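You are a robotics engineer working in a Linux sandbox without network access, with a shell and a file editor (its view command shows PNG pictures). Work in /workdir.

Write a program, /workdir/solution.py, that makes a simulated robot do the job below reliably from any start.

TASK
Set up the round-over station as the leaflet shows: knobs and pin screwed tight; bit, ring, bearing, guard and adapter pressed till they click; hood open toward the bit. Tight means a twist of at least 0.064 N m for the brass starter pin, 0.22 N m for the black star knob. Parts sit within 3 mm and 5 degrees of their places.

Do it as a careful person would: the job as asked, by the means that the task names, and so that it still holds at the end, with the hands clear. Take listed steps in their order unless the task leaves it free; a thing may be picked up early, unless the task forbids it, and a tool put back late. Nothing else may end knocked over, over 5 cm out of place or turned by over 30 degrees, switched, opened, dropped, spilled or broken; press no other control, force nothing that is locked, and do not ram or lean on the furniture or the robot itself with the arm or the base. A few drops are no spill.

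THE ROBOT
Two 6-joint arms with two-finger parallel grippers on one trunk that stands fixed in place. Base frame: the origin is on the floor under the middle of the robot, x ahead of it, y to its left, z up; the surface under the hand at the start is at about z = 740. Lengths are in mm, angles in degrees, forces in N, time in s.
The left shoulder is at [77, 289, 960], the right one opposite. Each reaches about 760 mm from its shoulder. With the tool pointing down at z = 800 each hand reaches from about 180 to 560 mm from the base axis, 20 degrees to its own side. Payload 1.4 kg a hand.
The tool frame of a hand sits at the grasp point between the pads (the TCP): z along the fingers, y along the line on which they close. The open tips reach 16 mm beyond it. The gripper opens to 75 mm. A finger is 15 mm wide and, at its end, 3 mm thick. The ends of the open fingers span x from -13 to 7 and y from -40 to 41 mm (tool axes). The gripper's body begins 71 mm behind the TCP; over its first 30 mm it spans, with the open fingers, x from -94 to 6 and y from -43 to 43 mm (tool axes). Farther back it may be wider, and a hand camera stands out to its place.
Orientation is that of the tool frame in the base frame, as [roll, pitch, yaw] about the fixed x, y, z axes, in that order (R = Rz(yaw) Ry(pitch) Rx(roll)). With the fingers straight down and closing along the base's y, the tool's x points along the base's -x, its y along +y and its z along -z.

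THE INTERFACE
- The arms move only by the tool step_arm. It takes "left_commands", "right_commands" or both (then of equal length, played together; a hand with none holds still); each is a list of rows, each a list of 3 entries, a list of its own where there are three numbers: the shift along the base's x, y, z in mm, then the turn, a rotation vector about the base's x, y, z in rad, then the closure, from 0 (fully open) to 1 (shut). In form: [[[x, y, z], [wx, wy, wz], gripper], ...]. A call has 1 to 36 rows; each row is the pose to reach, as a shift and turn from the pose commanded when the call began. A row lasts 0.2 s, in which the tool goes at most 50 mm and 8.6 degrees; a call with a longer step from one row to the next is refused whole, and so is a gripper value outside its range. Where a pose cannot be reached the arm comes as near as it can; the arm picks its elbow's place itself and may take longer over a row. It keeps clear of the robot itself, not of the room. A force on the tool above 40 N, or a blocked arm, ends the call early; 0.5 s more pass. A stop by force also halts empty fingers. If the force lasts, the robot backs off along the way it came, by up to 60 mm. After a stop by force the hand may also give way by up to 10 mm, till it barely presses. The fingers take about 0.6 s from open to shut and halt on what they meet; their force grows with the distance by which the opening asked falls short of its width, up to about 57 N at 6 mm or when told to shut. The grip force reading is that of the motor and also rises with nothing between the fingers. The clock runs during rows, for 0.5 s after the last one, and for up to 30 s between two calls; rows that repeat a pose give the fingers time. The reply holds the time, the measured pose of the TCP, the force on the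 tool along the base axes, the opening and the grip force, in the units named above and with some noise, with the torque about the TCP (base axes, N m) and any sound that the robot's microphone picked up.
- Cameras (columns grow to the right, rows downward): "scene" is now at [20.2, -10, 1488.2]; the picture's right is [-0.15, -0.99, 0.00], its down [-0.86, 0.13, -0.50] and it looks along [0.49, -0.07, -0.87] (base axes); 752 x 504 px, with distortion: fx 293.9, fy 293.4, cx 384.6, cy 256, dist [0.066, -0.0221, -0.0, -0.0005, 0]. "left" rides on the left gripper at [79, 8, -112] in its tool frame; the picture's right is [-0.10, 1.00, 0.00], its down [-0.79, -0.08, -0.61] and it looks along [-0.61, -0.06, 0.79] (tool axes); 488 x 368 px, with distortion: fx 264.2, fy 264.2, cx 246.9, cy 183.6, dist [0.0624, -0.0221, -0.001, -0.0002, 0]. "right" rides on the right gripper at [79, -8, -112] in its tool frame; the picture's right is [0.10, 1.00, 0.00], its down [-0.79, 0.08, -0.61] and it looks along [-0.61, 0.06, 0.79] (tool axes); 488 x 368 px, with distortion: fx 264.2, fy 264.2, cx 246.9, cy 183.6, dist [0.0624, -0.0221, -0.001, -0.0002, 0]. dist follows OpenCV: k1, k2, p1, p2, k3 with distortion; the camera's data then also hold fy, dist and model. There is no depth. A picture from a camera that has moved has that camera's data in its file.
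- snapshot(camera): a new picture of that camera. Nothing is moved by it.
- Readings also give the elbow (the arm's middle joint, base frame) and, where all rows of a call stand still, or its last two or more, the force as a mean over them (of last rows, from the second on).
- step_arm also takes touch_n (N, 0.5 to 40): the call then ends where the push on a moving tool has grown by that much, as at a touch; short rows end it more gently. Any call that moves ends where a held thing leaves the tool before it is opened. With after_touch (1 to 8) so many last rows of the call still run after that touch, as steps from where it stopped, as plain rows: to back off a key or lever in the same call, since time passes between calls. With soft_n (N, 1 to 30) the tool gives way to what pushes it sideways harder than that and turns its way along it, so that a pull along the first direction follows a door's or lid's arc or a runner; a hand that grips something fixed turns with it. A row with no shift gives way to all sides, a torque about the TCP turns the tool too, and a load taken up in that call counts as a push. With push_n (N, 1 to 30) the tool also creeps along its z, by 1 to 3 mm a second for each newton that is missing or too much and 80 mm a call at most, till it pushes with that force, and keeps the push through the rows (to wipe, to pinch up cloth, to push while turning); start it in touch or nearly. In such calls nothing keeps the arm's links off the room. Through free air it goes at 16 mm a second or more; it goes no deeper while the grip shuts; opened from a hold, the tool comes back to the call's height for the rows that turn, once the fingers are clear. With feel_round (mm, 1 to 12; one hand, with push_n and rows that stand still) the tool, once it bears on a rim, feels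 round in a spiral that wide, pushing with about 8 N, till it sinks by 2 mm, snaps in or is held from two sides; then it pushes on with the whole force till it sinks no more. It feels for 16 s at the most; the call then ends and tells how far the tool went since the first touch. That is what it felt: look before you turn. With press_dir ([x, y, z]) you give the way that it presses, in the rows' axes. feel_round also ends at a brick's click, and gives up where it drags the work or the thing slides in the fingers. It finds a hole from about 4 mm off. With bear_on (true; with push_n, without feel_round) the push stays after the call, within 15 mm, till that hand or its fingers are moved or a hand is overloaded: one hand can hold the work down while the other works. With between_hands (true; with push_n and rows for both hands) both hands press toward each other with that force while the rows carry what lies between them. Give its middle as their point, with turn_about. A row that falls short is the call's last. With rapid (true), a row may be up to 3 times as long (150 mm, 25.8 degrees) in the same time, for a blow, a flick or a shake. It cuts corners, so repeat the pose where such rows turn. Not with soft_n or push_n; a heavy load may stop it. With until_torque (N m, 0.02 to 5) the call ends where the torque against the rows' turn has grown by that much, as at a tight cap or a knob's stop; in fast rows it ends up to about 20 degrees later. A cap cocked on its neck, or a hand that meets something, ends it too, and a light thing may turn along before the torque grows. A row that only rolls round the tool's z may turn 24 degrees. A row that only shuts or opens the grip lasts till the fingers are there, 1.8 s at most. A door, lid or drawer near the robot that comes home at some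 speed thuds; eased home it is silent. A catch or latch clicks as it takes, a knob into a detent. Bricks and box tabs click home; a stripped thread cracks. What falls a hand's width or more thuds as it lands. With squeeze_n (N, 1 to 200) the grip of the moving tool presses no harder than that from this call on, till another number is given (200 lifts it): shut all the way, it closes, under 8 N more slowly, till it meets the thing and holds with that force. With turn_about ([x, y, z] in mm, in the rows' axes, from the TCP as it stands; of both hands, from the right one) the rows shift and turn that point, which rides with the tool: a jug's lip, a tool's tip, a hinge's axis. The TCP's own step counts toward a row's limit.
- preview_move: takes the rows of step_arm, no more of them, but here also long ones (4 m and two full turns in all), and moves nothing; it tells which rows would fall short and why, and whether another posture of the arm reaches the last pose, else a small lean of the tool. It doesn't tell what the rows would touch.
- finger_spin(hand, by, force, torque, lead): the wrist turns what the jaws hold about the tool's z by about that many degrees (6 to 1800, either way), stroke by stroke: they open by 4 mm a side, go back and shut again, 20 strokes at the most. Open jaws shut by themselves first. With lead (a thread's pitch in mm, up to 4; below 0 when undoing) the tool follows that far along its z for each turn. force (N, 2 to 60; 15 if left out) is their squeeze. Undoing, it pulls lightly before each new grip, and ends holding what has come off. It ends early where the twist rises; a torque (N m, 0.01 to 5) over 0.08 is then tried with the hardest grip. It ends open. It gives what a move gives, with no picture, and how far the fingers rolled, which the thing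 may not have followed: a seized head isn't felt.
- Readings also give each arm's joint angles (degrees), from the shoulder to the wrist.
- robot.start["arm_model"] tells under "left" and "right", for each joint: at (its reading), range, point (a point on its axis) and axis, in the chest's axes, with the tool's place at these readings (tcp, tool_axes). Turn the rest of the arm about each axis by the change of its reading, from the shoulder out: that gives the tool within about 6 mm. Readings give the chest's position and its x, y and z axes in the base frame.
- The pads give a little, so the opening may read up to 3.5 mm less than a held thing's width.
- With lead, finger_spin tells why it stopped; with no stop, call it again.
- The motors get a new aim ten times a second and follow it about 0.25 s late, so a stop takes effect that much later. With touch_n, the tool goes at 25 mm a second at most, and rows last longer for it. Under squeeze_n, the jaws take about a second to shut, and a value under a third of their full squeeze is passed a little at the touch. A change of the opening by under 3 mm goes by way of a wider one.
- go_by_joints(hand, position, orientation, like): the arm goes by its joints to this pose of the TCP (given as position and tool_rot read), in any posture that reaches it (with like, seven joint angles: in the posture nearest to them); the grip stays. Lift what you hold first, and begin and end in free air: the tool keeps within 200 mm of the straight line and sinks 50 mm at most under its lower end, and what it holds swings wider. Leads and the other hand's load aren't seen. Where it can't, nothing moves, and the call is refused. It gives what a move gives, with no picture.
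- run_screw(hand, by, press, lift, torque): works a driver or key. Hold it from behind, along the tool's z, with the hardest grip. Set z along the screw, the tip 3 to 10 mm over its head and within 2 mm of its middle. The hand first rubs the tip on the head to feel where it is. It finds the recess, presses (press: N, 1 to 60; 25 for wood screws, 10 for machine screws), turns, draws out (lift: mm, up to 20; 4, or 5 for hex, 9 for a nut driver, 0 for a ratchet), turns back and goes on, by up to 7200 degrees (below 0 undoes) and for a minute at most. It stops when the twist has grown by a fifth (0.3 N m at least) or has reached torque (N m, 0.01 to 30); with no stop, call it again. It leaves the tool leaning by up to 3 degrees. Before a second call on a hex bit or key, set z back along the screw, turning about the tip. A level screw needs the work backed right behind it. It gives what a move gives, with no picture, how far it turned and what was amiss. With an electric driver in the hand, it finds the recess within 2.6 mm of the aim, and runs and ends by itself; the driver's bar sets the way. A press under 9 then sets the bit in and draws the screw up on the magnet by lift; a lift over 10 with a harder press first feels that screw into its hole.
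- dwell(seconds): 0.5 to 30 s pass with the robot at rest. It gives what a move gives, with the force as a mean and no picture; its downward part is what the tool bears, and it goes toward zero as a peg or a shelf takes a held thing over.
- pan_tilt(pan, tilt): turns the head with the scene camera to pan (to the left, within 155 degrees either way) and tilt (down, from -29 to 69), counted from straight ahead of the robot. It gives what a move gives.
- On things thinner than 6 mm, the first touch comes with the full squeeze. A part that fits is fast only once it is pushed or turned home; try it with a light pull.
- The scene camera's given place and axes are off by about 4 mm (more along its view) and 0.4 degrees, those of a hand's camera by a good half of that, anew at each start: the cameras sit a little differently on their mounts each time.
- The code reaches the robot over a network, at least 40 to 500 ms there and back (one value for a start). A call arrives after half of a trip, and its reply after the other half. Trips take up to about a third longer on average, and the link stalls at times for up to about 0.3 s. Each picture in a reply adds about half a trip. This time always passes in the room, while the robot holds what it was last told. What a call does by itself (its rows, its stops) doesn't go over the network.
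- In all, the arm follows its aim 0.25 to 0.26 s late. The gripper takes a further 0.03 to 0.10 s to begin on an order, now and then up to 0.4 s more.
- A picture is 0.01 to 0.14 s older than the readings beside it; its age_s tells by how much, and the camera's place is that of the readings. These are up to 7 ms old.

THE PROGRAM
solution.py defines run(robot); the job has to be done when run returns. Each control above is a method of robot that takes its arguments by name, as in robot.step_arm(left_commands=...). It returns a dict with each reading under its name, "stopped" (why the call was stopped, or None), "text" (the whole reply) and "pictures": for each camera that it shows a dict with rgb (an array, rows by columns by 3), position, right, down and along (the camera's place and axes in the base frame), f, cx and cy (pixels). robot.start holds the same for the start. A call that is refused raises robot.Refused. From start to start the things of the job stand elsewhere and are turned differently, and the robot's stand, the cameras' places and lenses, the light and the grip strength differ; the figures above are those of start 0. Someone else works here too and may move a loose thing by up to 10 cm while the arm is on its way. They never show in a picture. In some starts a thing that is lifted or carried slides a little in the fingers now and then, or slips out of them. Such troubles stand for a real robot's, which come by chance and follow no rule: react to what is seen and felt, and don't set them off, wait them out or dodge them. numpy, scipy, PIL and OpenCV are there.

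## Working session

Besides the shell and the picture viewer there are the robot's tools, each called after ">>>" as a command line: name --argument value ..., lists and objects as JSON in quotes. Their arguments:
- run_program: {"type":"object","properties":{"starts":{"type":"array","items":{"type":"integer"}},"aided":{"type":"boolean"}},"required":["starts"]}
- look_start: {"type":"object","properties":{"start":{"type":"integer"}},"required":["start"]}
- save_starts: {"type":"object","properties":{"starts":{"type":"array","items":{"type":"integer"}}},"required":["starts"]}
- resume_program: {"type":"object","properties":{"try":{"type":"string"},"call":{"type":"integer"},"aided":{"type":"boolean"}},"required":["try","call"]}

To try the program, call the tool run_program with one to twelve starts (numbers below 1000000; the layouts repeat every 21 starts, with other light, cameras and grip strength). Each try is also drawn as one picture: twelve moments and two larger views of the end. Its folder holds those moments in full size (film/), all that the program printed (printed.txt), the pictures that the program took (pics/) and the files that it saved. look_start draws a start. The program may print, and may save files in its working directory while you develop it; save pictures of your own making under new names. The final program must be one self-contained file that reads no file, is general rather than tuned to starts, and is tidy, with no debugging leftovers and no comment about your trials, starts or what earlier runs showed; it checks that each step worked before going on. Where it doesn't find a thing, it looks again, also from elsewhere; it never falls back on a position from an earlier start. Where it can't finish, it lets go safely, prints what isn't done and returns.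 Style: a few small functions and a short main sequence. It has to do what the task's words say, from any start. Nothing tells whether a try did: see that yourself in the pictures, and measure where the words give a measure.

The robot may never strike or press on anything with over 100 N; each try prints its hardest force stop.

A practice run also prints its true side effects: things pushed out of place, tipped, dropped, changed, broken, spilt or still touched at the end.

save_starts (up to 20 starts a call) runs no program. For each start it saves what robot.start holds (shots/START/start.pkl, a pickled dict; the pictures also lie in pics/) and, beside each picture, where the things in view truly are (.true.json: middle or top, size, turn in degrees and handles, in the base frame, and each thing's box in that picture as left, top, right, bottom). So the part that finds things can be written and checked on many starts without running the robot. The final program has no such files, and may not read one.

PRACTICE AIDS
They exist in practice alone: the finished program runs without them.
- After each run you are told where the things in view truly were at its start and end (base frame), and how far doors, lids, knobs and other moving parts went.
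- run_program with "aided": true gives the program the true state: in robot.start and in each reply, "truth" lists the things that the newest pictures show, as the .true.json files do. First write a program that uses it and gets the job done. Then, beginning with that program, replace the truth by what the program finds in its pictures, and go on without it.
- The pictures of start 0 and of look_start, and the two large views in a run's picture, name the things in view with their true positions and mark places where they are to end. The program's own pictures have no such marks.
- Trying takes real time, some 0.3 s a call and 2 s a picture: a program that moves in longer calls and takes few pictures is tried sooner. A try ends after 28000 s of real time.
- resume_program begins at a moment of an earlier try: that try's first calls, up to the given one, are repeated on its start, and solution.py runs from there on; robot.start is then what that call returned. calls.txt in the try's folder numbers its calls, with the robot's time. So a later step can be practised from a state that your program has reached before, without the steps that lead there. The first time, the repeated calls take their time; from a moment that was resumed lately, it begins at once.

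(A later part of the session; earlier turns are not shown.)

```bash
cd /workdir; wc -l src/*.py; cat src/s6_job.py
```

```text
  316 src/s1_shapes.py
   70 src/s2_kin.py
  552 src/s3_world.py
  207 src/s4_motion.py
  183 src/s5_plan.py
  501 src/s6_job.py
 1829 total
# ---------------------------------------------------------------- finding things

def upright(first, last, gap, lift=0):
    return [at(z=lift, yaw=yaw) for yaw in degrees(first, last, gap)]


WHERE = {
    "plate": ((330, 600, -250, 150), upright(-20, 20, 5, 39.8)),
    "leaflet": ((560, 850, -400, 150), upright(-21, 21, 3)),
    "other leaflet": ((560, 850, 150, 800), upright(-21, 21, 3)),
    "holder": ((280, 680, 0, 480), upright(-45, 45, 5)),
    "fence": ((280, 700, -580, -150), upright(50, 130, 4)),
    "adapter": ((200, 720, -520, 100), [at()]),
    "hood": ((180, 680, -520, 100), upright(-180, 165, 15)),
}


def overview(cell, names):
    """Find things on the table with the head's camera, turning it for those that are missed."""
    for hand in HANDS:
        cell.park(hand)
    for pan, tilt in ((0, 60), (-15, 54), (15, 54)):
        cell.take(cell.robot.pan_tilt(pan=pan, tilt=tilt))
        picture = cell.snapshot("scene")
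        names = [name for name in names
                 if not search(cell.world, picture, name, (*WHERE[name][0], TABLE + 1), WHERE[name][1])]
        if not any("leaflet" not in name for name in names):
            return
    if "plate" in names or "holder" in names:
        raise Trouble("not found: " + ", ".join(names))


def survey(cell):
    for name, (area, _) in WHERE.items():
        cell.world.put(name, None, at(np.mean(area[:2]), np.mean(area[2:]), NOWHERE), STANDING)
    for name, rest in ON_HOLDER.items():
        cell.world.put(name, "holder", rest, SEATED)
    overview(cell, WHERE)


def viewpoint(world, name, spot, height, eyes, way):
    """The easiest hand and tool pose with a free view of a spot: from above and away from these eyes, or along a way."""
    obstacles, views = world.scene([name, *HANDS]), []
    spot = surface(world, name, [spot])[0] + (0, 0, 15)
    angles = np.array(list(product(degrees(-105, 105, 15), degrees(-20, 55, 15))))
    poses = np.array([tool(*spot, *pair) @ at(0, 0, -height) for pair in angles])
    for hand in HANDS:
        for T, pair, cost in zip(poses, angles, strain(hand, poses, obstacles, 75, (0,))):
            eye = (T @ world.rest[hand + " camera"])[:3, 3]
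            ray = unit(spot - eye)
            hidden = cast(obstacles, eye, ray[None])[0][0] < norm(spot - eye)
            if way is None:
                cost += abs(pair + (0, .2)) @ (.3, .8) + 3 * hidden + 5 * any(norm(eye - other) < 80 for other in eyes)
            else:
                cost += 40 * abs(ray @ way * (not hidden) - .65)
            views.append((cost, hand, T))
    return min(views, key=lambda view: view[0])


def resting_poses(kind):
    """A part's stances at all turns; a long, round one that lies may also be propped up at either end."""
    gap, poses = min(20, 600 / norm(corners_of(kind) - centre_of(kind), axis=1).max()), list(stances(kind))
    for tilt in degrees(55, 125, 70) if kind in THREADS else ():
        T = pose(turn=(0, tilt, 0)) @ at(*-centre_of(kind))
        poses.append(raised(T, -carry(T, corners_of(kind))[:, 2].min()))
    return [at(yaw=yaw) @ T for T in poses for yaw in degrees(0, 0 if kind in ROUND and abs(T[2, 2]) > .99 else 359, gap)]


def guesses_for(world, name, last):
    """Poses that a part may have: about as it was last seen, or in a place that is made for it."""
    middle = at(*carry(last, centre_of(name)))
    turned = [middle @ at(yaw=yaw) @ inv(middle) @ last for yaw in degrees(0, 270, 90)]
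    return turned + [raised(world.pose(place.base) @ place.rest, place.short) for place in homes(world, name)]


def view(cell, name, spot, height, eyes, way=None):
    """Point a hand's camera at a spot, as far as the arm goes. Returns that hand, or None if neither can."""
    cost, hand, T = viewpoint(cell.world, name, spot, height, eyes, way)
    if np.isinf(cost):
        return None
    cell.park(other_than(hand))
    cell.closure[hand] = 0
    with suppress(Trouble):
        cell.travel(hand, T)
    eyes.append((T @ cell.world.rest[hand + " camera"])[:3, 3])
    return hand


def examine(cell, name, spot, last, eyes):
    """Search round a spot with the hands' cameras, until two views from different sides agree."""
    world, kind, found, chances = cell.world, kind_of(name), False, 1
    marks = np.array([(0, 0, 0), (0, 0, 30 * (kind not in FLAT)), (30 * (kind not in (*ROUND, "hood")), 0, 0)])
    for _ in range(5):
        reach, height = (40, 90) if found else (130, 140)
        hand = chances and view(cell, name, spot, height, eyes)
        if not hand:
            return False
        cell.look(hand, base="holder")
        area = (spot[0] - reach, spot[0] + reach, spot[1] - reach, spot[1] + reach, np.inf)
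        if not search(world, cell.picture, name, area, resting_poses(kind), guesses_for(world, name, last), 50):
            chances -= 1
        elif found and norm(carry(world.pose(name), marks) - carry(last, marks), axis=1).max() < 7:
            return True
        else:
            last, found, chances = world.pose(name), True, chances + (not found)
            spot = carry(last, centre_of(name))[:2]
    return False


def locate(cell, name):
    """Find a part anew: where it was last, then farther and farther off. Returns whether it was found."""
    world, eyes = cell.world, []
    if world.parent[name] == "holder":
        overview(cell, ["holder"])
    last = world.pose(name)
    centre = carry(last, centre_of(name))[:2]
    grid = sorted(product((270, 430, 590), range(-510, 520, 170)), key=lambda spot: norm(spot - centre))
    for spot in (centre, centre, *grid) * 2:
        world.put(name, None, at(*centre, NOWHERE), STANDING)
        if examine(cell, name, spot, last, eyes):
            return True
    return False


def sight(cell, hand, name, base="plate"):
    """Make sure of a part's pose. Returns whether the base matches its model as well."""
    shares = cell.look(hand, name, base)
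    if not shares[name] >= (.58 if name == "fence" else SEEN):  # its long edges also match one another
        raise Lost(f"the {name} is not where it should be")
    return shares.get(cell.world.root(base)) != 0


def wall_shading(world, picture, T):
    """How much brighter the hood's side toward -x of T is at the top than at the foot; 0 if it doesn't show.

    A wall gets brighter upward, while the opening leads into shadow.
    """
    camera = world.pose(picture.frame)
    points = carry(T, np.array(list(product([-29], range(-20, 21, 2), (6, 28)))))
    pixels, rays = picture.pixels(carry(inv(camera), points)), points - camera[:3, 3]
    free = cast(world.scene(["hood"]), camera[:3, 3], unit(rays))[0] > norm(rays, axis=1)
    shown = (free & picture.inside(pixels) & (unit(rays) @ T[:3, 0] > .16)).reshape(-1, 2).all(1)
    if shown.sum() < 8:
        return 0
    u, v = pixels.reshape(-1, 2, 2)[shown].round().astype(int).T
    foot, top = picture.rgb[v, u].mean((1, 2)) + 10
    return np.log(top / foot)


def find_opening(cell):
    """Look at one side of the hood after another, until the open one or all the others were seen."""
    world, turns, walls = cell.world, upright(0, 270, 90), np.zeros(4)
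    yaws = np.array([yaw_of(world.pose("hood") @ turn) for turn in turns])
    for side in np.argsort(abs(yaws)):
        if not walls[side] and walls.min() > -.15 and (walls > .08).sum() < 3:
            T = world.pose("hood") @ turns[side] @ at(-29)
            hand = view(cell, "hood", T[:2, 3], 120, [], T[:3, 0])
            if hand:
                sight(cell, hand, "hood")
                walls += [wall_shading(world, cell.picture, world.pose("hood") @ turn) for turn in turns]
    base = world.parent["hood"]
    world.put("hood", base, inv(world.pose(base)) @ world.pose("hood") @ turns[walls.argmin()], NUDGED)


# ---------------------------------------------------------------- taking and placing

def lower(cell, hand, name, goal, stop, entry=-9, most=6):
    """Steer the tool or its part down to `stop` over a goal, until a push or a click. Returns the height reached.

    It waits over the guide's entry till it is in line, and goes straight on from there.
    """
    waits, clicks = 0, cell.sounds.count("snap")
    for _ in range(40):
        miss = cell.miss(name, goal())
        height, aside = -miss[2], norm(miss[:2])
        if abs(height - stop) < (.8 if stop < 5 else 2) or cell.force(hand)[2] > most or cell.sounds.count("snap") > clicks:
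            break
        stride = min(height - stop, max(3, .7 * (height - max(entry + 2, -2))))
        if entry + 1 < height < entry + 6 and aside > .8 and waits < 5:
            stride, waits = height - entry - 3, waits + 1
        elif entry + 6 < height and aside > 4.5 and waits < 2:
            stride, waits = min(stride, 0), waits + 1
        step = miss * (.9 if aside > 3 else .6) * (height > entry + 1)
        if cell.nudge(hand, name, np.r_[step[:2], -stride, step[3:]], max(1.6, stride / 3)):
            raise Trouble(f"the {hand} hand is blocked")
    return -cell.miss(name, goal())[2]


def end_of(world, move):
    return world.pose(move.place.base) @ move.end


def is_in(world, move):
    """Whether the part has entered its guide, or rests on the table where it should."""
    end, T, place = end_of(world, move), world.pose(move.name), move.place
    step = step_between(end, T)
    turned = tilt_of(inv(end) @ T) / 2 if kind_of(move.name) in ROUND else norm(step[3:])
    across = 12 if place.base == "table" else np.clip(place.entry - place.short, 2.5, 4.5)
    depth = (place.short + place.entry) / 2 or 4
    if place is SEATS["ring"] and norm(step[:2]) < .9:
        depth = place.entry + 2.5  # the fingertips may keep it up; its bevel will lead it in
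    return abs(step[2]) < depth and norm(step[:2]) < across and turned < 6 * DEG


def is_screwed(move):
    return move.final and kind_of(move.name) in THREADS


def on_thread(world, move):
    """Whether a screw stands in its seat, where it may not be pulled."""
    off = inv(end_of(world, move)) @ world.pose(move.name)
    near = norm(off[:2, 3]) < 5 and off[2, 3] < move.place.entry - 1 and tilt_of(off) < 12 * DEG
    return is_screwed(move) and near


def placed(world, move):
    return is_in(world, move) or on_thread(world, move)


def hold_now(world, move):
    return inv(world.pose(move.name)) @ world.pose(move.hand)


def grasp(cell, move):
    world, name, hand = cell.world, move.name, move.hand
    goal = lambda: world.pose(name) @ move.hold
    cell.park(other_than(hand))
    cell.closure[hand] = 1 - move.opening / 75
    cell.travel(hand, raised(goal(), 48))
    sight(cell, hand, name)
    lower(cell, hand, hand, goal, 22)
    sight(cell, hand, name)
    if lower(cell, hand, hand, goal, 0) > 3:
        raise Trouble(f"the fingers met something beside the {name}")
    cell.jaws(hand, 0)
    if not -6 < world.opening[hand] - move.grip.width < 4:
        raise Lost(f"the fingers missed the {name}")
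    world.attach(name, hand, doubt(1.2, 1, 2, 4))


def lift(cell, move):
    if cell.shift(move.hand, (0, 0, 40), 5, 2, touch_n=20):
        raise Trouble(f"the {move.name} does not come free")
    sight(cell, move.hand, move.name)
    pads = [carry(hold, np.array([0, 0, 10])) for hold in (move.hold, hold_now(cell.world, move))]
    if norm(pads[0] - pads[1]) > 9:
        raise Trouble(f"the {move.name} slid in the fingers")


def next_aim(misses, yaw):
    """Where a guide most likely is, given the offsets at which the part landed on its rim.

    The doubt is greatest in the direction in which the camera looks.
    """
    grid = np.array(list(product(np.arange(-6, 7, .25), np.arange(-3, 3, .25), [0])))
    odds = (1 + np.square((grid - (.5, 0, 0)) / (3, 1.5, 1)).sum(1)) ** -2
    grid = carry(at(yaw=yaw), grid)[:, :2]
    for miss in misses:
        odds *= 1 - .85 * np.exp(-np.square(grid - miss).sum(1) / 1.5)
    return grid[odds.argmax()]


def hover(cell, move, goal):
    """Carry the part to where it hangs free over a goal."""
    world, name, hand = cell.world, move.name, move.hand
    poses = np.array([raised(goal, move.place.entry + height) for height in range(30, 75, 6)])
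    T = poses[np.minimum(gaps_at(world.scene([hand, name]), poses, thing_points(name)), 12).argmax()]
    cell.travel(hand, T @ inv(world.pose(name)) @ world.pose(hand), 20)
    sight(cell, hand, name, move.place.base)


def still_fits(world, move):
    """Whether the hand can bring the part to its place as it now holds it."""
    there = raised(end_of(world, move), move.place.short + 3) @ hold_now(world, move)
    cost = strain(move.hand, there[None], world.scene([move.name, *HANDS]), world.opening[move.hand], (0,))[0]
    return np.isfinite(cost) or distance(hold_now(world, move), move.hold, 50) < 5


def insert(cell, move):
    """Set the part into its guide; where it lands on the rim, lift it and aim anew."""
    world, name, hand, place, misses = cell.world, move.name, move.hand, move.place, []
    beside = lambda: world.pose(place.base) @ at(place.aside) @ move.end
    leaning = at(-place.aside / 6) @ move.end @ pose(turn=(0, place.lean, 0))
    goal = lambda: at(*next_aim(misses, yaw_of(beside() @ move.hold @ DOWN))) @ world.pose(place.base) @ leaning
    stop = place.short if move.final and name in PRESSED else -4
    hover(cell, move, beside())
    for attempt in range(12):
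        if not still_fits(world, move):
            raise Trouble(f"the {name} has shifted too far in the fingers")
        lower(cell, hand, name, beside, place.entry + 9)
        sight(cell, hand, name, place.base)
        over = cell.aim[hand]
        lower(cell, hand, name, goal, stop, place.entry, min(5 + attempt / 2, 8))
        world.may_tip(name, 3 * DEG)
        entered = sight(cell, hand, name, place.base) and placed(world, move) or cell.latched()
        misses.append(-cell.miss(name, end_of(world, move))[:2])
        if entered and (not is_screwed(move) or takes_thread(cell, move)):
            return
        cell.shift(hand, (0, 0, max(0, over[2, 3] + 2 - cell.aim[hand][2, 3])), 3, 0)
        cell.shift(hand, step_between(cell.aim[hand], raised(over, 2)), 10, 2)
        world.may_tip(name, 3 * DEG)
    raise Trouble(f"the {name} does not go in")


def press(cell, hand):
    """Push straight down, harder each time, until the click."""
    for force in (8, 12, 15):
        if not cell.latched():
            cell.send(hand, [cell.aim[hand]], 9, push_n=force, press_dir=[0, 0, -1], bear_on=True)


def let_go(cell, move):
    world, name, hand = cell.world, move.name, move.hand
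    if cell.force(hand)[2] > 5 and name not in PRESSED:
        cell.shift(hand, (0, 0, cell.force(hand)[2] / 2), 3, 2)
    off = inv(end_of(world, move)) @ world.pose(name)
    world.put(name, move.place.base, move.end @ at(yaw=yaw_of(off)), doubt(max(1.5, norm(off[:2, 3])), 2, 4, 3))
    cell.jaws(hand, world.opening[hand] + (6 if name == "bit" else 10), 1.5 * (move.final and name in PRESSED))


def press_ring(cell, move):
    """Push it flush with the fingertips; if it doesn't click, look where it lies and push again."""
    world, hand = cell.world, move.hand
    goal = lambda: at(*world.pose("ring")[:2, 3] - end_of(world, move)[:2, 3], 4) @ end_of(world, move) @ move.hold
    for _ in range(4):
        if not cell.latched():
            cell.shift(hand, (0, 0, 14), 5, 2)
            cell.jaws(hand, 43)
            cell.look(hand, "ring")
            lower(cell, hand, hand, goal, 4, 5)
            press(cell, hand)
            world.put("ring", "plate", move.end, doubt(2, 2, 4, 3))


def leave(cell, move):
    """Lift the hand off a part and check that it sits in its place."""
    world, name, place = cell.world, move.name, move.place
    cell.shift(move.hand, (0, 0, 40), 6, 2)
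    sight(cell, move.hand, name)
    if move.final:
        off, clicks = inv(end_of(world, move)) @ world.pose(name), name in (*PRESSED, "ring")
        if max(norm(off[:3, 3]) / 2.5, tilt_of(off) / (4 * DEG)) > 1 + clicks or clicks and not cell.latched():
            raise Trouble(f"the {name} does not sit fast in its place")
        world.put(name, place.base, move.end @ at(yaw=yaw_of(off) * (kind_of(name) in ROUND)), SEATED)


def put_down(cell, move):
    """Lower a part, however it lies in the fingers, onto the table: where it came from, or on a free spot."""
    world, name, hand = cell.world, move.name, move.hand
    T = world.pose(move.start.base) @ move.start.rest
    spots = [(T[:2, 3], 0), *product(table_spots(world, name), degrees(-90, 90, 45))]
    tools = np.array([at(*spot, 0, yaw) @ at(*-T[:2, 3]) @ T @ move.hold for spot, yaw in spots])
    ends = tools @ inv(hold_now(world, move))
    tools[:, 2, 3] += TABLE + 2 - carry(ends[0], corners_of(name))[:, 2].min()
    costs = strain(hand, tools, world.scene([name, *HANDS]), move.opening, (0,))
    for i, end in enumerate(tools @ inv(hold_now(world, move))):
        costs[i] += 99 * (not has_room(world, name, Place(None, end), 15 if i else 0)) + 10 * (i > 0)
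    end = tools[costs.argmin()]
    cell.travel(hand, raised(end, 50))
    lower(cell, hand, hand, lambda: end, -10, 40)


def withdraw(cell, move):
    """Get the hand empty and clear after a trouble; a part goes back to its place on the holder, or onto the table."""
    world, name, hand = cell.world, move.name, move.hand
    back = move._replace(place=move.start, end=move.start.rest, final=False)
    bases = lambda: [way.place.base for way in (move, back) if placed(world, way) and way.place.base != "table"]
    for way_out in (insert, put_down)[move.start.base == "table":]:
        if cell.held(hand) and not bases():
            with suppress(Trouble):
                way_out(cell, back)
    if cell.held(hand):
        with suppress(Trouble):
            cell.shift(hand, (0, 0, TABLE - world.pose(hand)[2, 3]), 5, touch_n=8)
        world.attach(name, next(iter(bases()), None), NUDGED)
    cell.jaws(hand, max(world.opening[hand] + 7, move.opening))
    cell.shift(hand, (0, 0, 40), 6, 2)


# ---------------------------------------------------------------- screwing

class Spindle:
    """Turns the screw in a hand about the axis of its seat, between a low and a high angle."""

    def __init__(self, cell, move):
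        world, self.cell, self.hand = cell.world, cell, move.hand
        self.axis, self.hold = world.pose(move.place.base) @ move.place.rest, hold_now(world, move)
        self.height = np.clip(-cell.miss(move.name, self.axis)[2], 0, move.place.short)
        self.angle, ends = self.angle_near(0), []
        for way in (-1, 1):
            angles = self.angle + way * degrees(0, 120, 4)
            poses = np.array([self.tool_at(angle, 0) for angle in angles[1:]])
            costs = strain(move.hand, poses, world.scene([move.name, *HANDS]), move.grip.loose, (-6, 9))
            ends.append(angles[max(0, np.isinf([*costs, np.inf]).argmax() - 2)])
        middle = np.clip(np.mean(ends), self.angle - 60 * DEG, self.angle + 60 * DEG)
        self.low, self.high = max(ends[0], middle - 65 * DEG), min(ends[1], middle + 65 * DEG)

    def tool_at(self, angle, press):
        return self.axis @ at(z=self.height - press, yaw=angle) @ self.hold

    def angle_near(self, guess):
        return guess + yaw_of(at(yaw=-guess) @ inv(self.axis) @ self.cell.world.pose(self.hand) @ inv(self.hold))

    def swing(self, last, press, pace=7, **options):
        """Turn at so many degrees a row. Returns whether the twist stopped it."""
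        angles = np.linspace(self.angle, last, int(abs(last - self.angle) / (pace * DEG)) + 2)[1:]
        poses = [self.cell.reading_for(self.hand, self.tool_at(angle, press)) for angle in angles]
        stop = self.cell.send(self.hand, poses, 2, **options)
        self.angle = self.angle_near(last) if stop else last
        return "torque" in (stop or "")


def takes_thread(cell, move):
    """Turn a screw back and on again, and try with a light pull whether it holds."""
    spindle = Spindle(cell, move)
    spindle.swing(min(spindle.high, max(spindle.angle, spindle.low + 70 * DEG)), 1.5)
    spindle.swing(max(spindle.low, spindle.angle - 70 * DEG), 2.5, until_torque=.12)
    before = cell.world.pose(move.hand)
    cell.shift(move.hand, (0, 0, 9), 3, 3)
    return cell.miss(move.hand, before)[2] > -4


def screw(cell, move):
    """Turn a part down its thread in quick strokes; once the twist rises, a slow one makes it tight."""
    world, name, hand, spindle, snug = cell.world, move.name, move.hand, Spindle(cell, move), False
    for _ in range(int(9 * 2 * np.pi / max(spindle.high - spindle.low, .4))):
        first, (twist, pace) = spindle.angle, THREADS[kind_of(name)] if snug else (.07, 7)
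        stopped = spindle.swing(spindle.low, 2.5, pace, until_torque=twist)
        if stopped and snug:
            return
        spindle.height, snug = max(0, spindle.height - (first - spindle.angle) / (2 * np.pi)), stopped
        world.attach(name, move.place.base, SEATED)
        cell.jaws(hand, move.grip.loose + 2)
        spindle.swing(spindle.high, 0)
        cell.jaws(hand, 0)
        world.attach(name, hand, doubt(1, 1, 1, 3))
    raise Trouble(f"the {name} does not get tight")


# ---------------------------------------------------------------- the job

def carry_out(cell, move):
    world, name = cell.world, move.name
    grasp(cell, move)
    if not placed(world, move):
        lift(cell, move)
        insert(cell, move)
    if is_screwed(move):
        screw(cell, move)
    elif move.final and name in PRESSED:
        press(cell, move.hand)
    elif name != "ring" and -cell.miss(name, end_of(world, move))[2] > .8:
        lower(cell, move.hand, name, partial(end_of, world, move), -3, 99, 12)
    let_go(cell, move)
    if move.final and name == "ring":
        press_ring(cell, move)
    leave(cell, move)


def mount(cell, name):
    """Bring a part into its seat. After a trouble: free the hand, find the part anew, and grip it another way."""
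    world, troubles, shunned, cell.sounds = cell.world, 0, [], ""
    unsure, fell = world.pose(name)[2, 3] < 0, False
    for _ in range(16):
        move = None
        try:
            if troubles > 11 or unsure and not locate(cell, name):
                break
            if name == "hood" and tilt_of(world.pose(name)) < 10 * DEG:
                find_opening(cell)
            move, unsure = next_move(world, name, shunned), False
            carry_out(cell, move)
            if move.final:
                return
        except (Trouble, cell.robot.Refused) as trouble:
            print(f"Trouble: {trouble}.")
            if move:
                shunned += [world.pose(move.start.base) @ move.start.rest @ move.hold, end_of(world, move) @ move.hold]
                withdraw(cell, move)
            troubles += 1 if move or isinstance(trouble, Lost) else 4
            unsure = isinstance(trouble, Lost) or not move or not world.parent[name]
            fell = fell or unsure
            if name == "bearing" and fell and not unsure and move.final and is_in(world, move):
                # It looks the same from both sides, but clicks only one way up.
                world.put(name, "bit", move.end @ pose((0, 0, 7.6), (np.pi, 0, 0)), SEATED)
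    raise Trouble(f"the {name} could not be mounted")


def run(robot):
    cell, to_do = Cell(robot), list(SEATS)
    try:
        survey(cell)
        while to_do:
            mount(cell, to_do[0])
            to_do.pop(0)
        print("The station is set up.")
    except (Trouble, robot.Refused) as trouble:
        print(f"Stopped: {trouble}. Not done: {', '.join(to_do)}.")
    for hand in HANDS:
        with suppress(Trouble):
            cell.park(hand)
```

```bash
cd /workdir; cat src/s4_motion.py; cat dev/build.py
```

```text
# ---------------------------------------------------------------- looking and moving

def tool(x, y, z, yaw=0.0, pitch=0.0):
    """A tool pose; with pitch, the wrist leans back toward the hand's camera."""
    return at(x, y, z, yaw) @ pose(turn=(0, -pitch, 0)) @ DOWN


def raised(T, height):
    return at(z=height) @ T


def between(A, B, share):
    return moved(A, step_between(A, B) * share)


@lru_cache
def hand_points(opening):
    """Points on the outside of the gripper, its camera and the wrist, in the tool frame."""
    points = []
    for side in (-1, 1):
        for solid in FINGERS[side]:
            for share in np.linspace(0, 1, 4, endpoint=False):
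                front, back, inner, rear = solid.corners[:4] * (1 - share) + solid.corners[4:] * share
                points += [p + (0, side * opening / 2, 0) for p in (back, inner, *np.linspace(front, rear, 4))]
    half = max(45, opening / 2 + 28)
    points += product(np.linspace(-94, 10, 5), np.linspace(-half, half, 5), (-71, -101))
    points += product((55, 80, 105), (-30, 0, 30), (-88, -112, -140))
    points += [(x - 44, y, z) for x, y in disc(36)[::10] for z in (-130, -170, -210)]
    return np.array(points)


@lru_cache
def thing_points(name):
    """Points all over a part, some millimetres apart."""
    faces = [face for solid in SHAPES[kind_of(name)] for face in solid.corners[ConvexHull(solid.corners).simplices]]
    points = np.vstack([corners_of(name)] + [line(face[i - 1], face[i])[:, :3] for face in faces for i in range(3)])
    points = points[np.argsort(-norm(points - centre_of(name), axis=1))]
    return points[np.unique((points / 7).round(), axis=0, return_index=True)[1]]


def eased(path, pace):
    """Rows along a path that start and end gently."""
    lengths = [max(norm(step[:3]), norm(step[3:]) / DEG * 4.5) for step in map(step_between, path, path[1:])]
    along = np.r_[0, np.cumsum(lengths)] + np.arange(len(path)) * 1e-6
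    time = np.linspace(0, 1, int(1.4 * along[-1] / pace) + 3)[1:]
    marks = np.interp(along[-1] * (time - .6 * np.sin(2 * np.pi * time) / (2 * np.pi)), along, range(len(path)))
    return [between(path[int(m)], path[min(int(m) + 1, len(path) - 1)], m % 1) for m in marks]


def strides(A, B, most):
    """Poses from A on to B, at most so many mm apart."""
    step = step_between(A, B)
    n = int(max(norm(step[:3]) / most, norm(step[3:]) / DEG / min(.4 * most, 8))) + 1
    return [moved(A, step * (i + 1) / n) for i in range(n)]


def within_reach(hand, T):
    """That pose, or the nearest one that the arm reaches: lower, or along the line from the arm's foot."""
    if joint_room(joints_for(hand, T)) > 2 * DEG:
        return T
    inward = unit(np.array([60, 300 * side_of(hand), T[2, 3]]) - T[:3, 3])
    shifts = np.array(list(product(range(-60, 160, 5), (0, 10, 25, 50, 100))))
    poses = np.tile(T, (len(shifts), 1, 1))
    poses[:, :3, 3] += shifts @ [inward, (0, 0, -1)]
    return poses[(np.minimum(joint_room(joints_for(hand, poses)), 2 * DEG) - abs(shifts) @ (1e-5, 3e-5)).argmax()]


def strain(hand, poses, obstacles, opening, lifts=(0, 45), margin=14):
    """How awkward tool poses are, with the lifts over them: infinite if out of reach or in collision."""
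    q, points = np.array([joints_for(hand, raised(poses, lift)) for lift in lifts]), hand_points(opening)
    room, gap = joint_room(q).min(0) / DEG, np.full(len(poses), -1.0)
    fine = (room > 0) & (abs(q[..., 5]).max(0) < 113 * DEG)
    gap[fine] = gaps_at(obstacles, poses[fine], points, np.clip(norm(points, axis=1) / 7 - 5, 0, margin))
    cost = 6 / (np.maximum(gap, -.5) + 1.5) + 12 / (abs(room) + 2) + .3 * abs(q[0, :, 4] - np.pi / 2)
    return np.where(gap > -.5, cost, np.inf)


class Cell:
    """The robot, with what it knows of the room."""

    def __init__(self, robot):
        self.robot, self.world, self.sounds = robot, World(), ""
        self.take(robot.start)
        self.aim, self.closure = dict(self.world.read), dict.fromkeys(HANDS, 0.0)
        for hand in HANDS:
            mount = inv(self.world.read[hand]) @ camera_pose(robot.start["pictures"][hand])
            self.world.put(hand + " camera", hand, mount, doubt(1.3, 2.6, .2, .2))

    def take(self, reply):
        self.reply, self.sounds = reply, self.sounds + (reply.get("heard") or "")
        for hand in HANDS:
            turn = Rotation.from_euler("xyz", reply[hand + "_tool_rot"], degrees=True).as_rotvec()
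            joints = np.delete(reply[hand + "_joint angles"], 2) * DEG
            self.world.note_arm(hand, pose(reply[hand + "_position"], turn), joints)
            self.world.opening[hand] = reply[hand + "_opening"]

    def held(self, hand):
        return [name for name in self.world.things if self.world.parent[name] == hand]

    def force(self, hand):
        return np.array(self.reply.get(hand + "_mean force", self.reply[hand + "_wrist_force"]))

    def latched(self):
        """A catch snaps as it takes, and pops as it comes undone."""
        return self.sounds.rfind("snap") > self.sounds.rfind("pop")

    def snapshot(self, camera):
        data = self.robot.snapshot(camera=camera)["pictures"][camera]
        if camera == "scene":
            self.world.put("scene camera", None, camera_pose(data), doubt(3, 6, .4, .4))
        self.picture = Picture(data, camera)
        return self.picture

    def look(self, hand, name=None, base="plate"):
        """Fit the plate, a base and a part to a new picture; returns how well each shows."""
        picture, world, shares = self.snapshot(hand), self.world, {}
        if not self.held(hand) and world.opening[hand] > 30:
            fit(world, picture, [hand])
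        apart = world.family(name) if name else []
        for fixed in ("plate", "holder"):
            if fixed in ("plate", world.root(base), name and world.root(name)):
                changes = [partial(world.loosen, hand + " slack", k * SLACK) for k in (3, 6)]
                names = [other for other in world.family(fixed) if other not in apart]
                shares[fixed] = best_fit(world, picture, names, .62, changes)
        if name:
            enough = .72 if self.held(hand) else .8 if name == "fence" else .62
            shares[name] = best_fit(world, picture, apart, enough, second_thoughts(world, name))
        return shares

    def send(self, hand, poses, hold=1, **options):
        """Run the hand through these commanded poses. Returns why it stopped early, if it did."""
        poses = [T for pair in zip([self.aim[hand], *poses], poses) for T in strides(*pair, 45)] + [poses[-1]] * hold
        for first in range(0, len(poses), 36):
            part = poses[first:first + 36]
            steps = [step_between(self.aim[hand], T) for T in part]
            rows = [[step[:3].tolist(), step[3:].tolist(), self.closure[hand]] for step in steps]
            self.take(self.robot.step_arm(**{hand + "_commands": rows}, **options))
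            stop = self.reply["stopped"] or ("out of reach" if "out of reach" in self.reply["text"] else None)
            self.aim[hand] = self.world.read[hand] if stop or "push_n" in options else part[-1]
            for name in self.held(hand):
                if self.world.opening[hand] < 4 or "left the tool" in (stop or ""):
                    self.world.attach(name, None, NUDGED)
                    raise Lost(f"the {name} slipped out of the fingers")
            if stop and (self.reply["stopped"] or distance(self.aim[hand], poses[-1]) > 12):
                return stop
        return None

    def shift(self, hand, step, pace=6, hold=1, **options):
        """Move by a step from the commanded pose, at so many mm a row."""
        step = np.pad(np.array(step, float), (0, 6 - len(step)))
        return self.send(hand, strides(self.aim[hand], moved(self.aim[hand], step), pace), hold, **options)

    def jaws(self, hand, opening, sink=0):
        """Open or shut the fingers. If they meet something as they open, they don't stay braced against it."""
        self.closure[hand] = float(np.clip(1 - opening / 75, 0, 1))
        self.send(hand, [raised(self.aim[hand], -sink)], 2)
        if self.world.opening[hand] < min(opening, 75) - 1:
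            self.closure[hand] = min(1, 1 - (self.world.opening[hand] - .5) / 75)

    def reading_for(self, hand, T):
        """What the hand's pose reads when it truly is at T."""
        q = joints_for(hand, within_reach(hand, T))
        return moved(T, -self.world.arm_error(hand, error_basis(hand, q)))

    def route(self, hand, goal, height):
        """Commanded poses: up to that height, across by the joints, and down to the goal."""
        ends = [self.aim[hand], self.reading_for(hand, goal)]
        tops = [within_reach(hand, raised(T, max(0, height - T[2, 3]))) for T in ends]
        a, b = (joints_for(hand, T) for T in tops)
        across = []
        for share in np.linspace(0, 1, int(abs(b - a).max() / (2 * DEG)) + 2):
            T = chain(hand, a + (b - a) * share)[0]
            across.append(within_reach(hand, raised(T, max(0, between(*tops, share)[2, 3] - T[2, 3]))))
        return [ends[0], *strides(ends[0], tops[0], 15)], across, [tops[1], *strides(tops[1], ends[1], 15)]

    def travel(self, hand, goal, pace=26):
        """Go to a pose through free air, as low as the things on the way allow."""
        world, held = self.world, self.held(hand)
        if distance(self.aim[hand], world.read[hand]) > 6:
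            self.aim[hand] = world.read[hand]
        points = np.vstack([hand_points(round(max(world.opening[hand], 75 * (1 - self.closure[hand]))))[::2]]
                           + [carry(inv(world.pose(hand)) @ world.pose(name), thing_points(name)) for name in held])
        obstacles, error, routes = world.scene([hand, *held]), world.pose(hand) @ inv(world.read[hand]), []
        for height in np.arange(min(goal[2, 3], self.aim[hand][2, 3]), 1030, 14):
            legs = self.route(hand, goal, height)
            path = np.concatenate(legs)
            gaps = gaps_at(obstacles, error @ path, points)
            ends = [np.maximum(0, norm(path[:, :2, 3] - T[:2, 3], axis=1) - 10) / 3 for T in (path[0], path[-1])]
            routes.append(((gaps - np.minimum(16, np.minimum(gaps[0] + ends[0], gaps[-1] + ends[1]) - 3)).min(), legs))
            if routes[-1][0] > 0:
                break
        stop = self.send(hand, [T for leg in max(routes, key=lambda route: route[0])[1] for T in eased(leg, pace)], 4)
        if stop:
            raise Trouble(f"the {hand} hand stopped on its way: {stop}")

    def park(self, hand):
        aside = tool(250, 440 * side_of(hand), 1000)
        if norm(self.miss(hand, aside)[:3]) > 30:
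            self.travel(hand, aside)

    def miss(self, name, goal):
        return step_between(self.world.pose(name), goal)

    def nudge(self, hand, name, step, pace=4, **options):
        """Move the hand so that its tool, or the part in it, makes a step."""
        now, grip = self.world.pose(name), self.world.pose(hand)
        return self.shift(hand, step_between(grip, moved(now, step) @ inv(now) @ grip), pace, 2, **options)
import sys,glob,os
# build.py final | - | experiment.py   env STOP=name
src=''.join(open(f).read() for f in sorted(glob.glob('/workdir/src/s[0-9]*.py')))
if sys.argv[1]!='final':
    src+='\nSTOP=%r\n'%os.environ.get('STOP')+open('/workdir/dev/debug.py').read()
    if sys.argv[1]!='-': src+='\n'+open(sys.argv[1]).read()
compile(src,'s','exec'); open('/workdir/solution.py','w').write(src.rstrip()+'\n')
```

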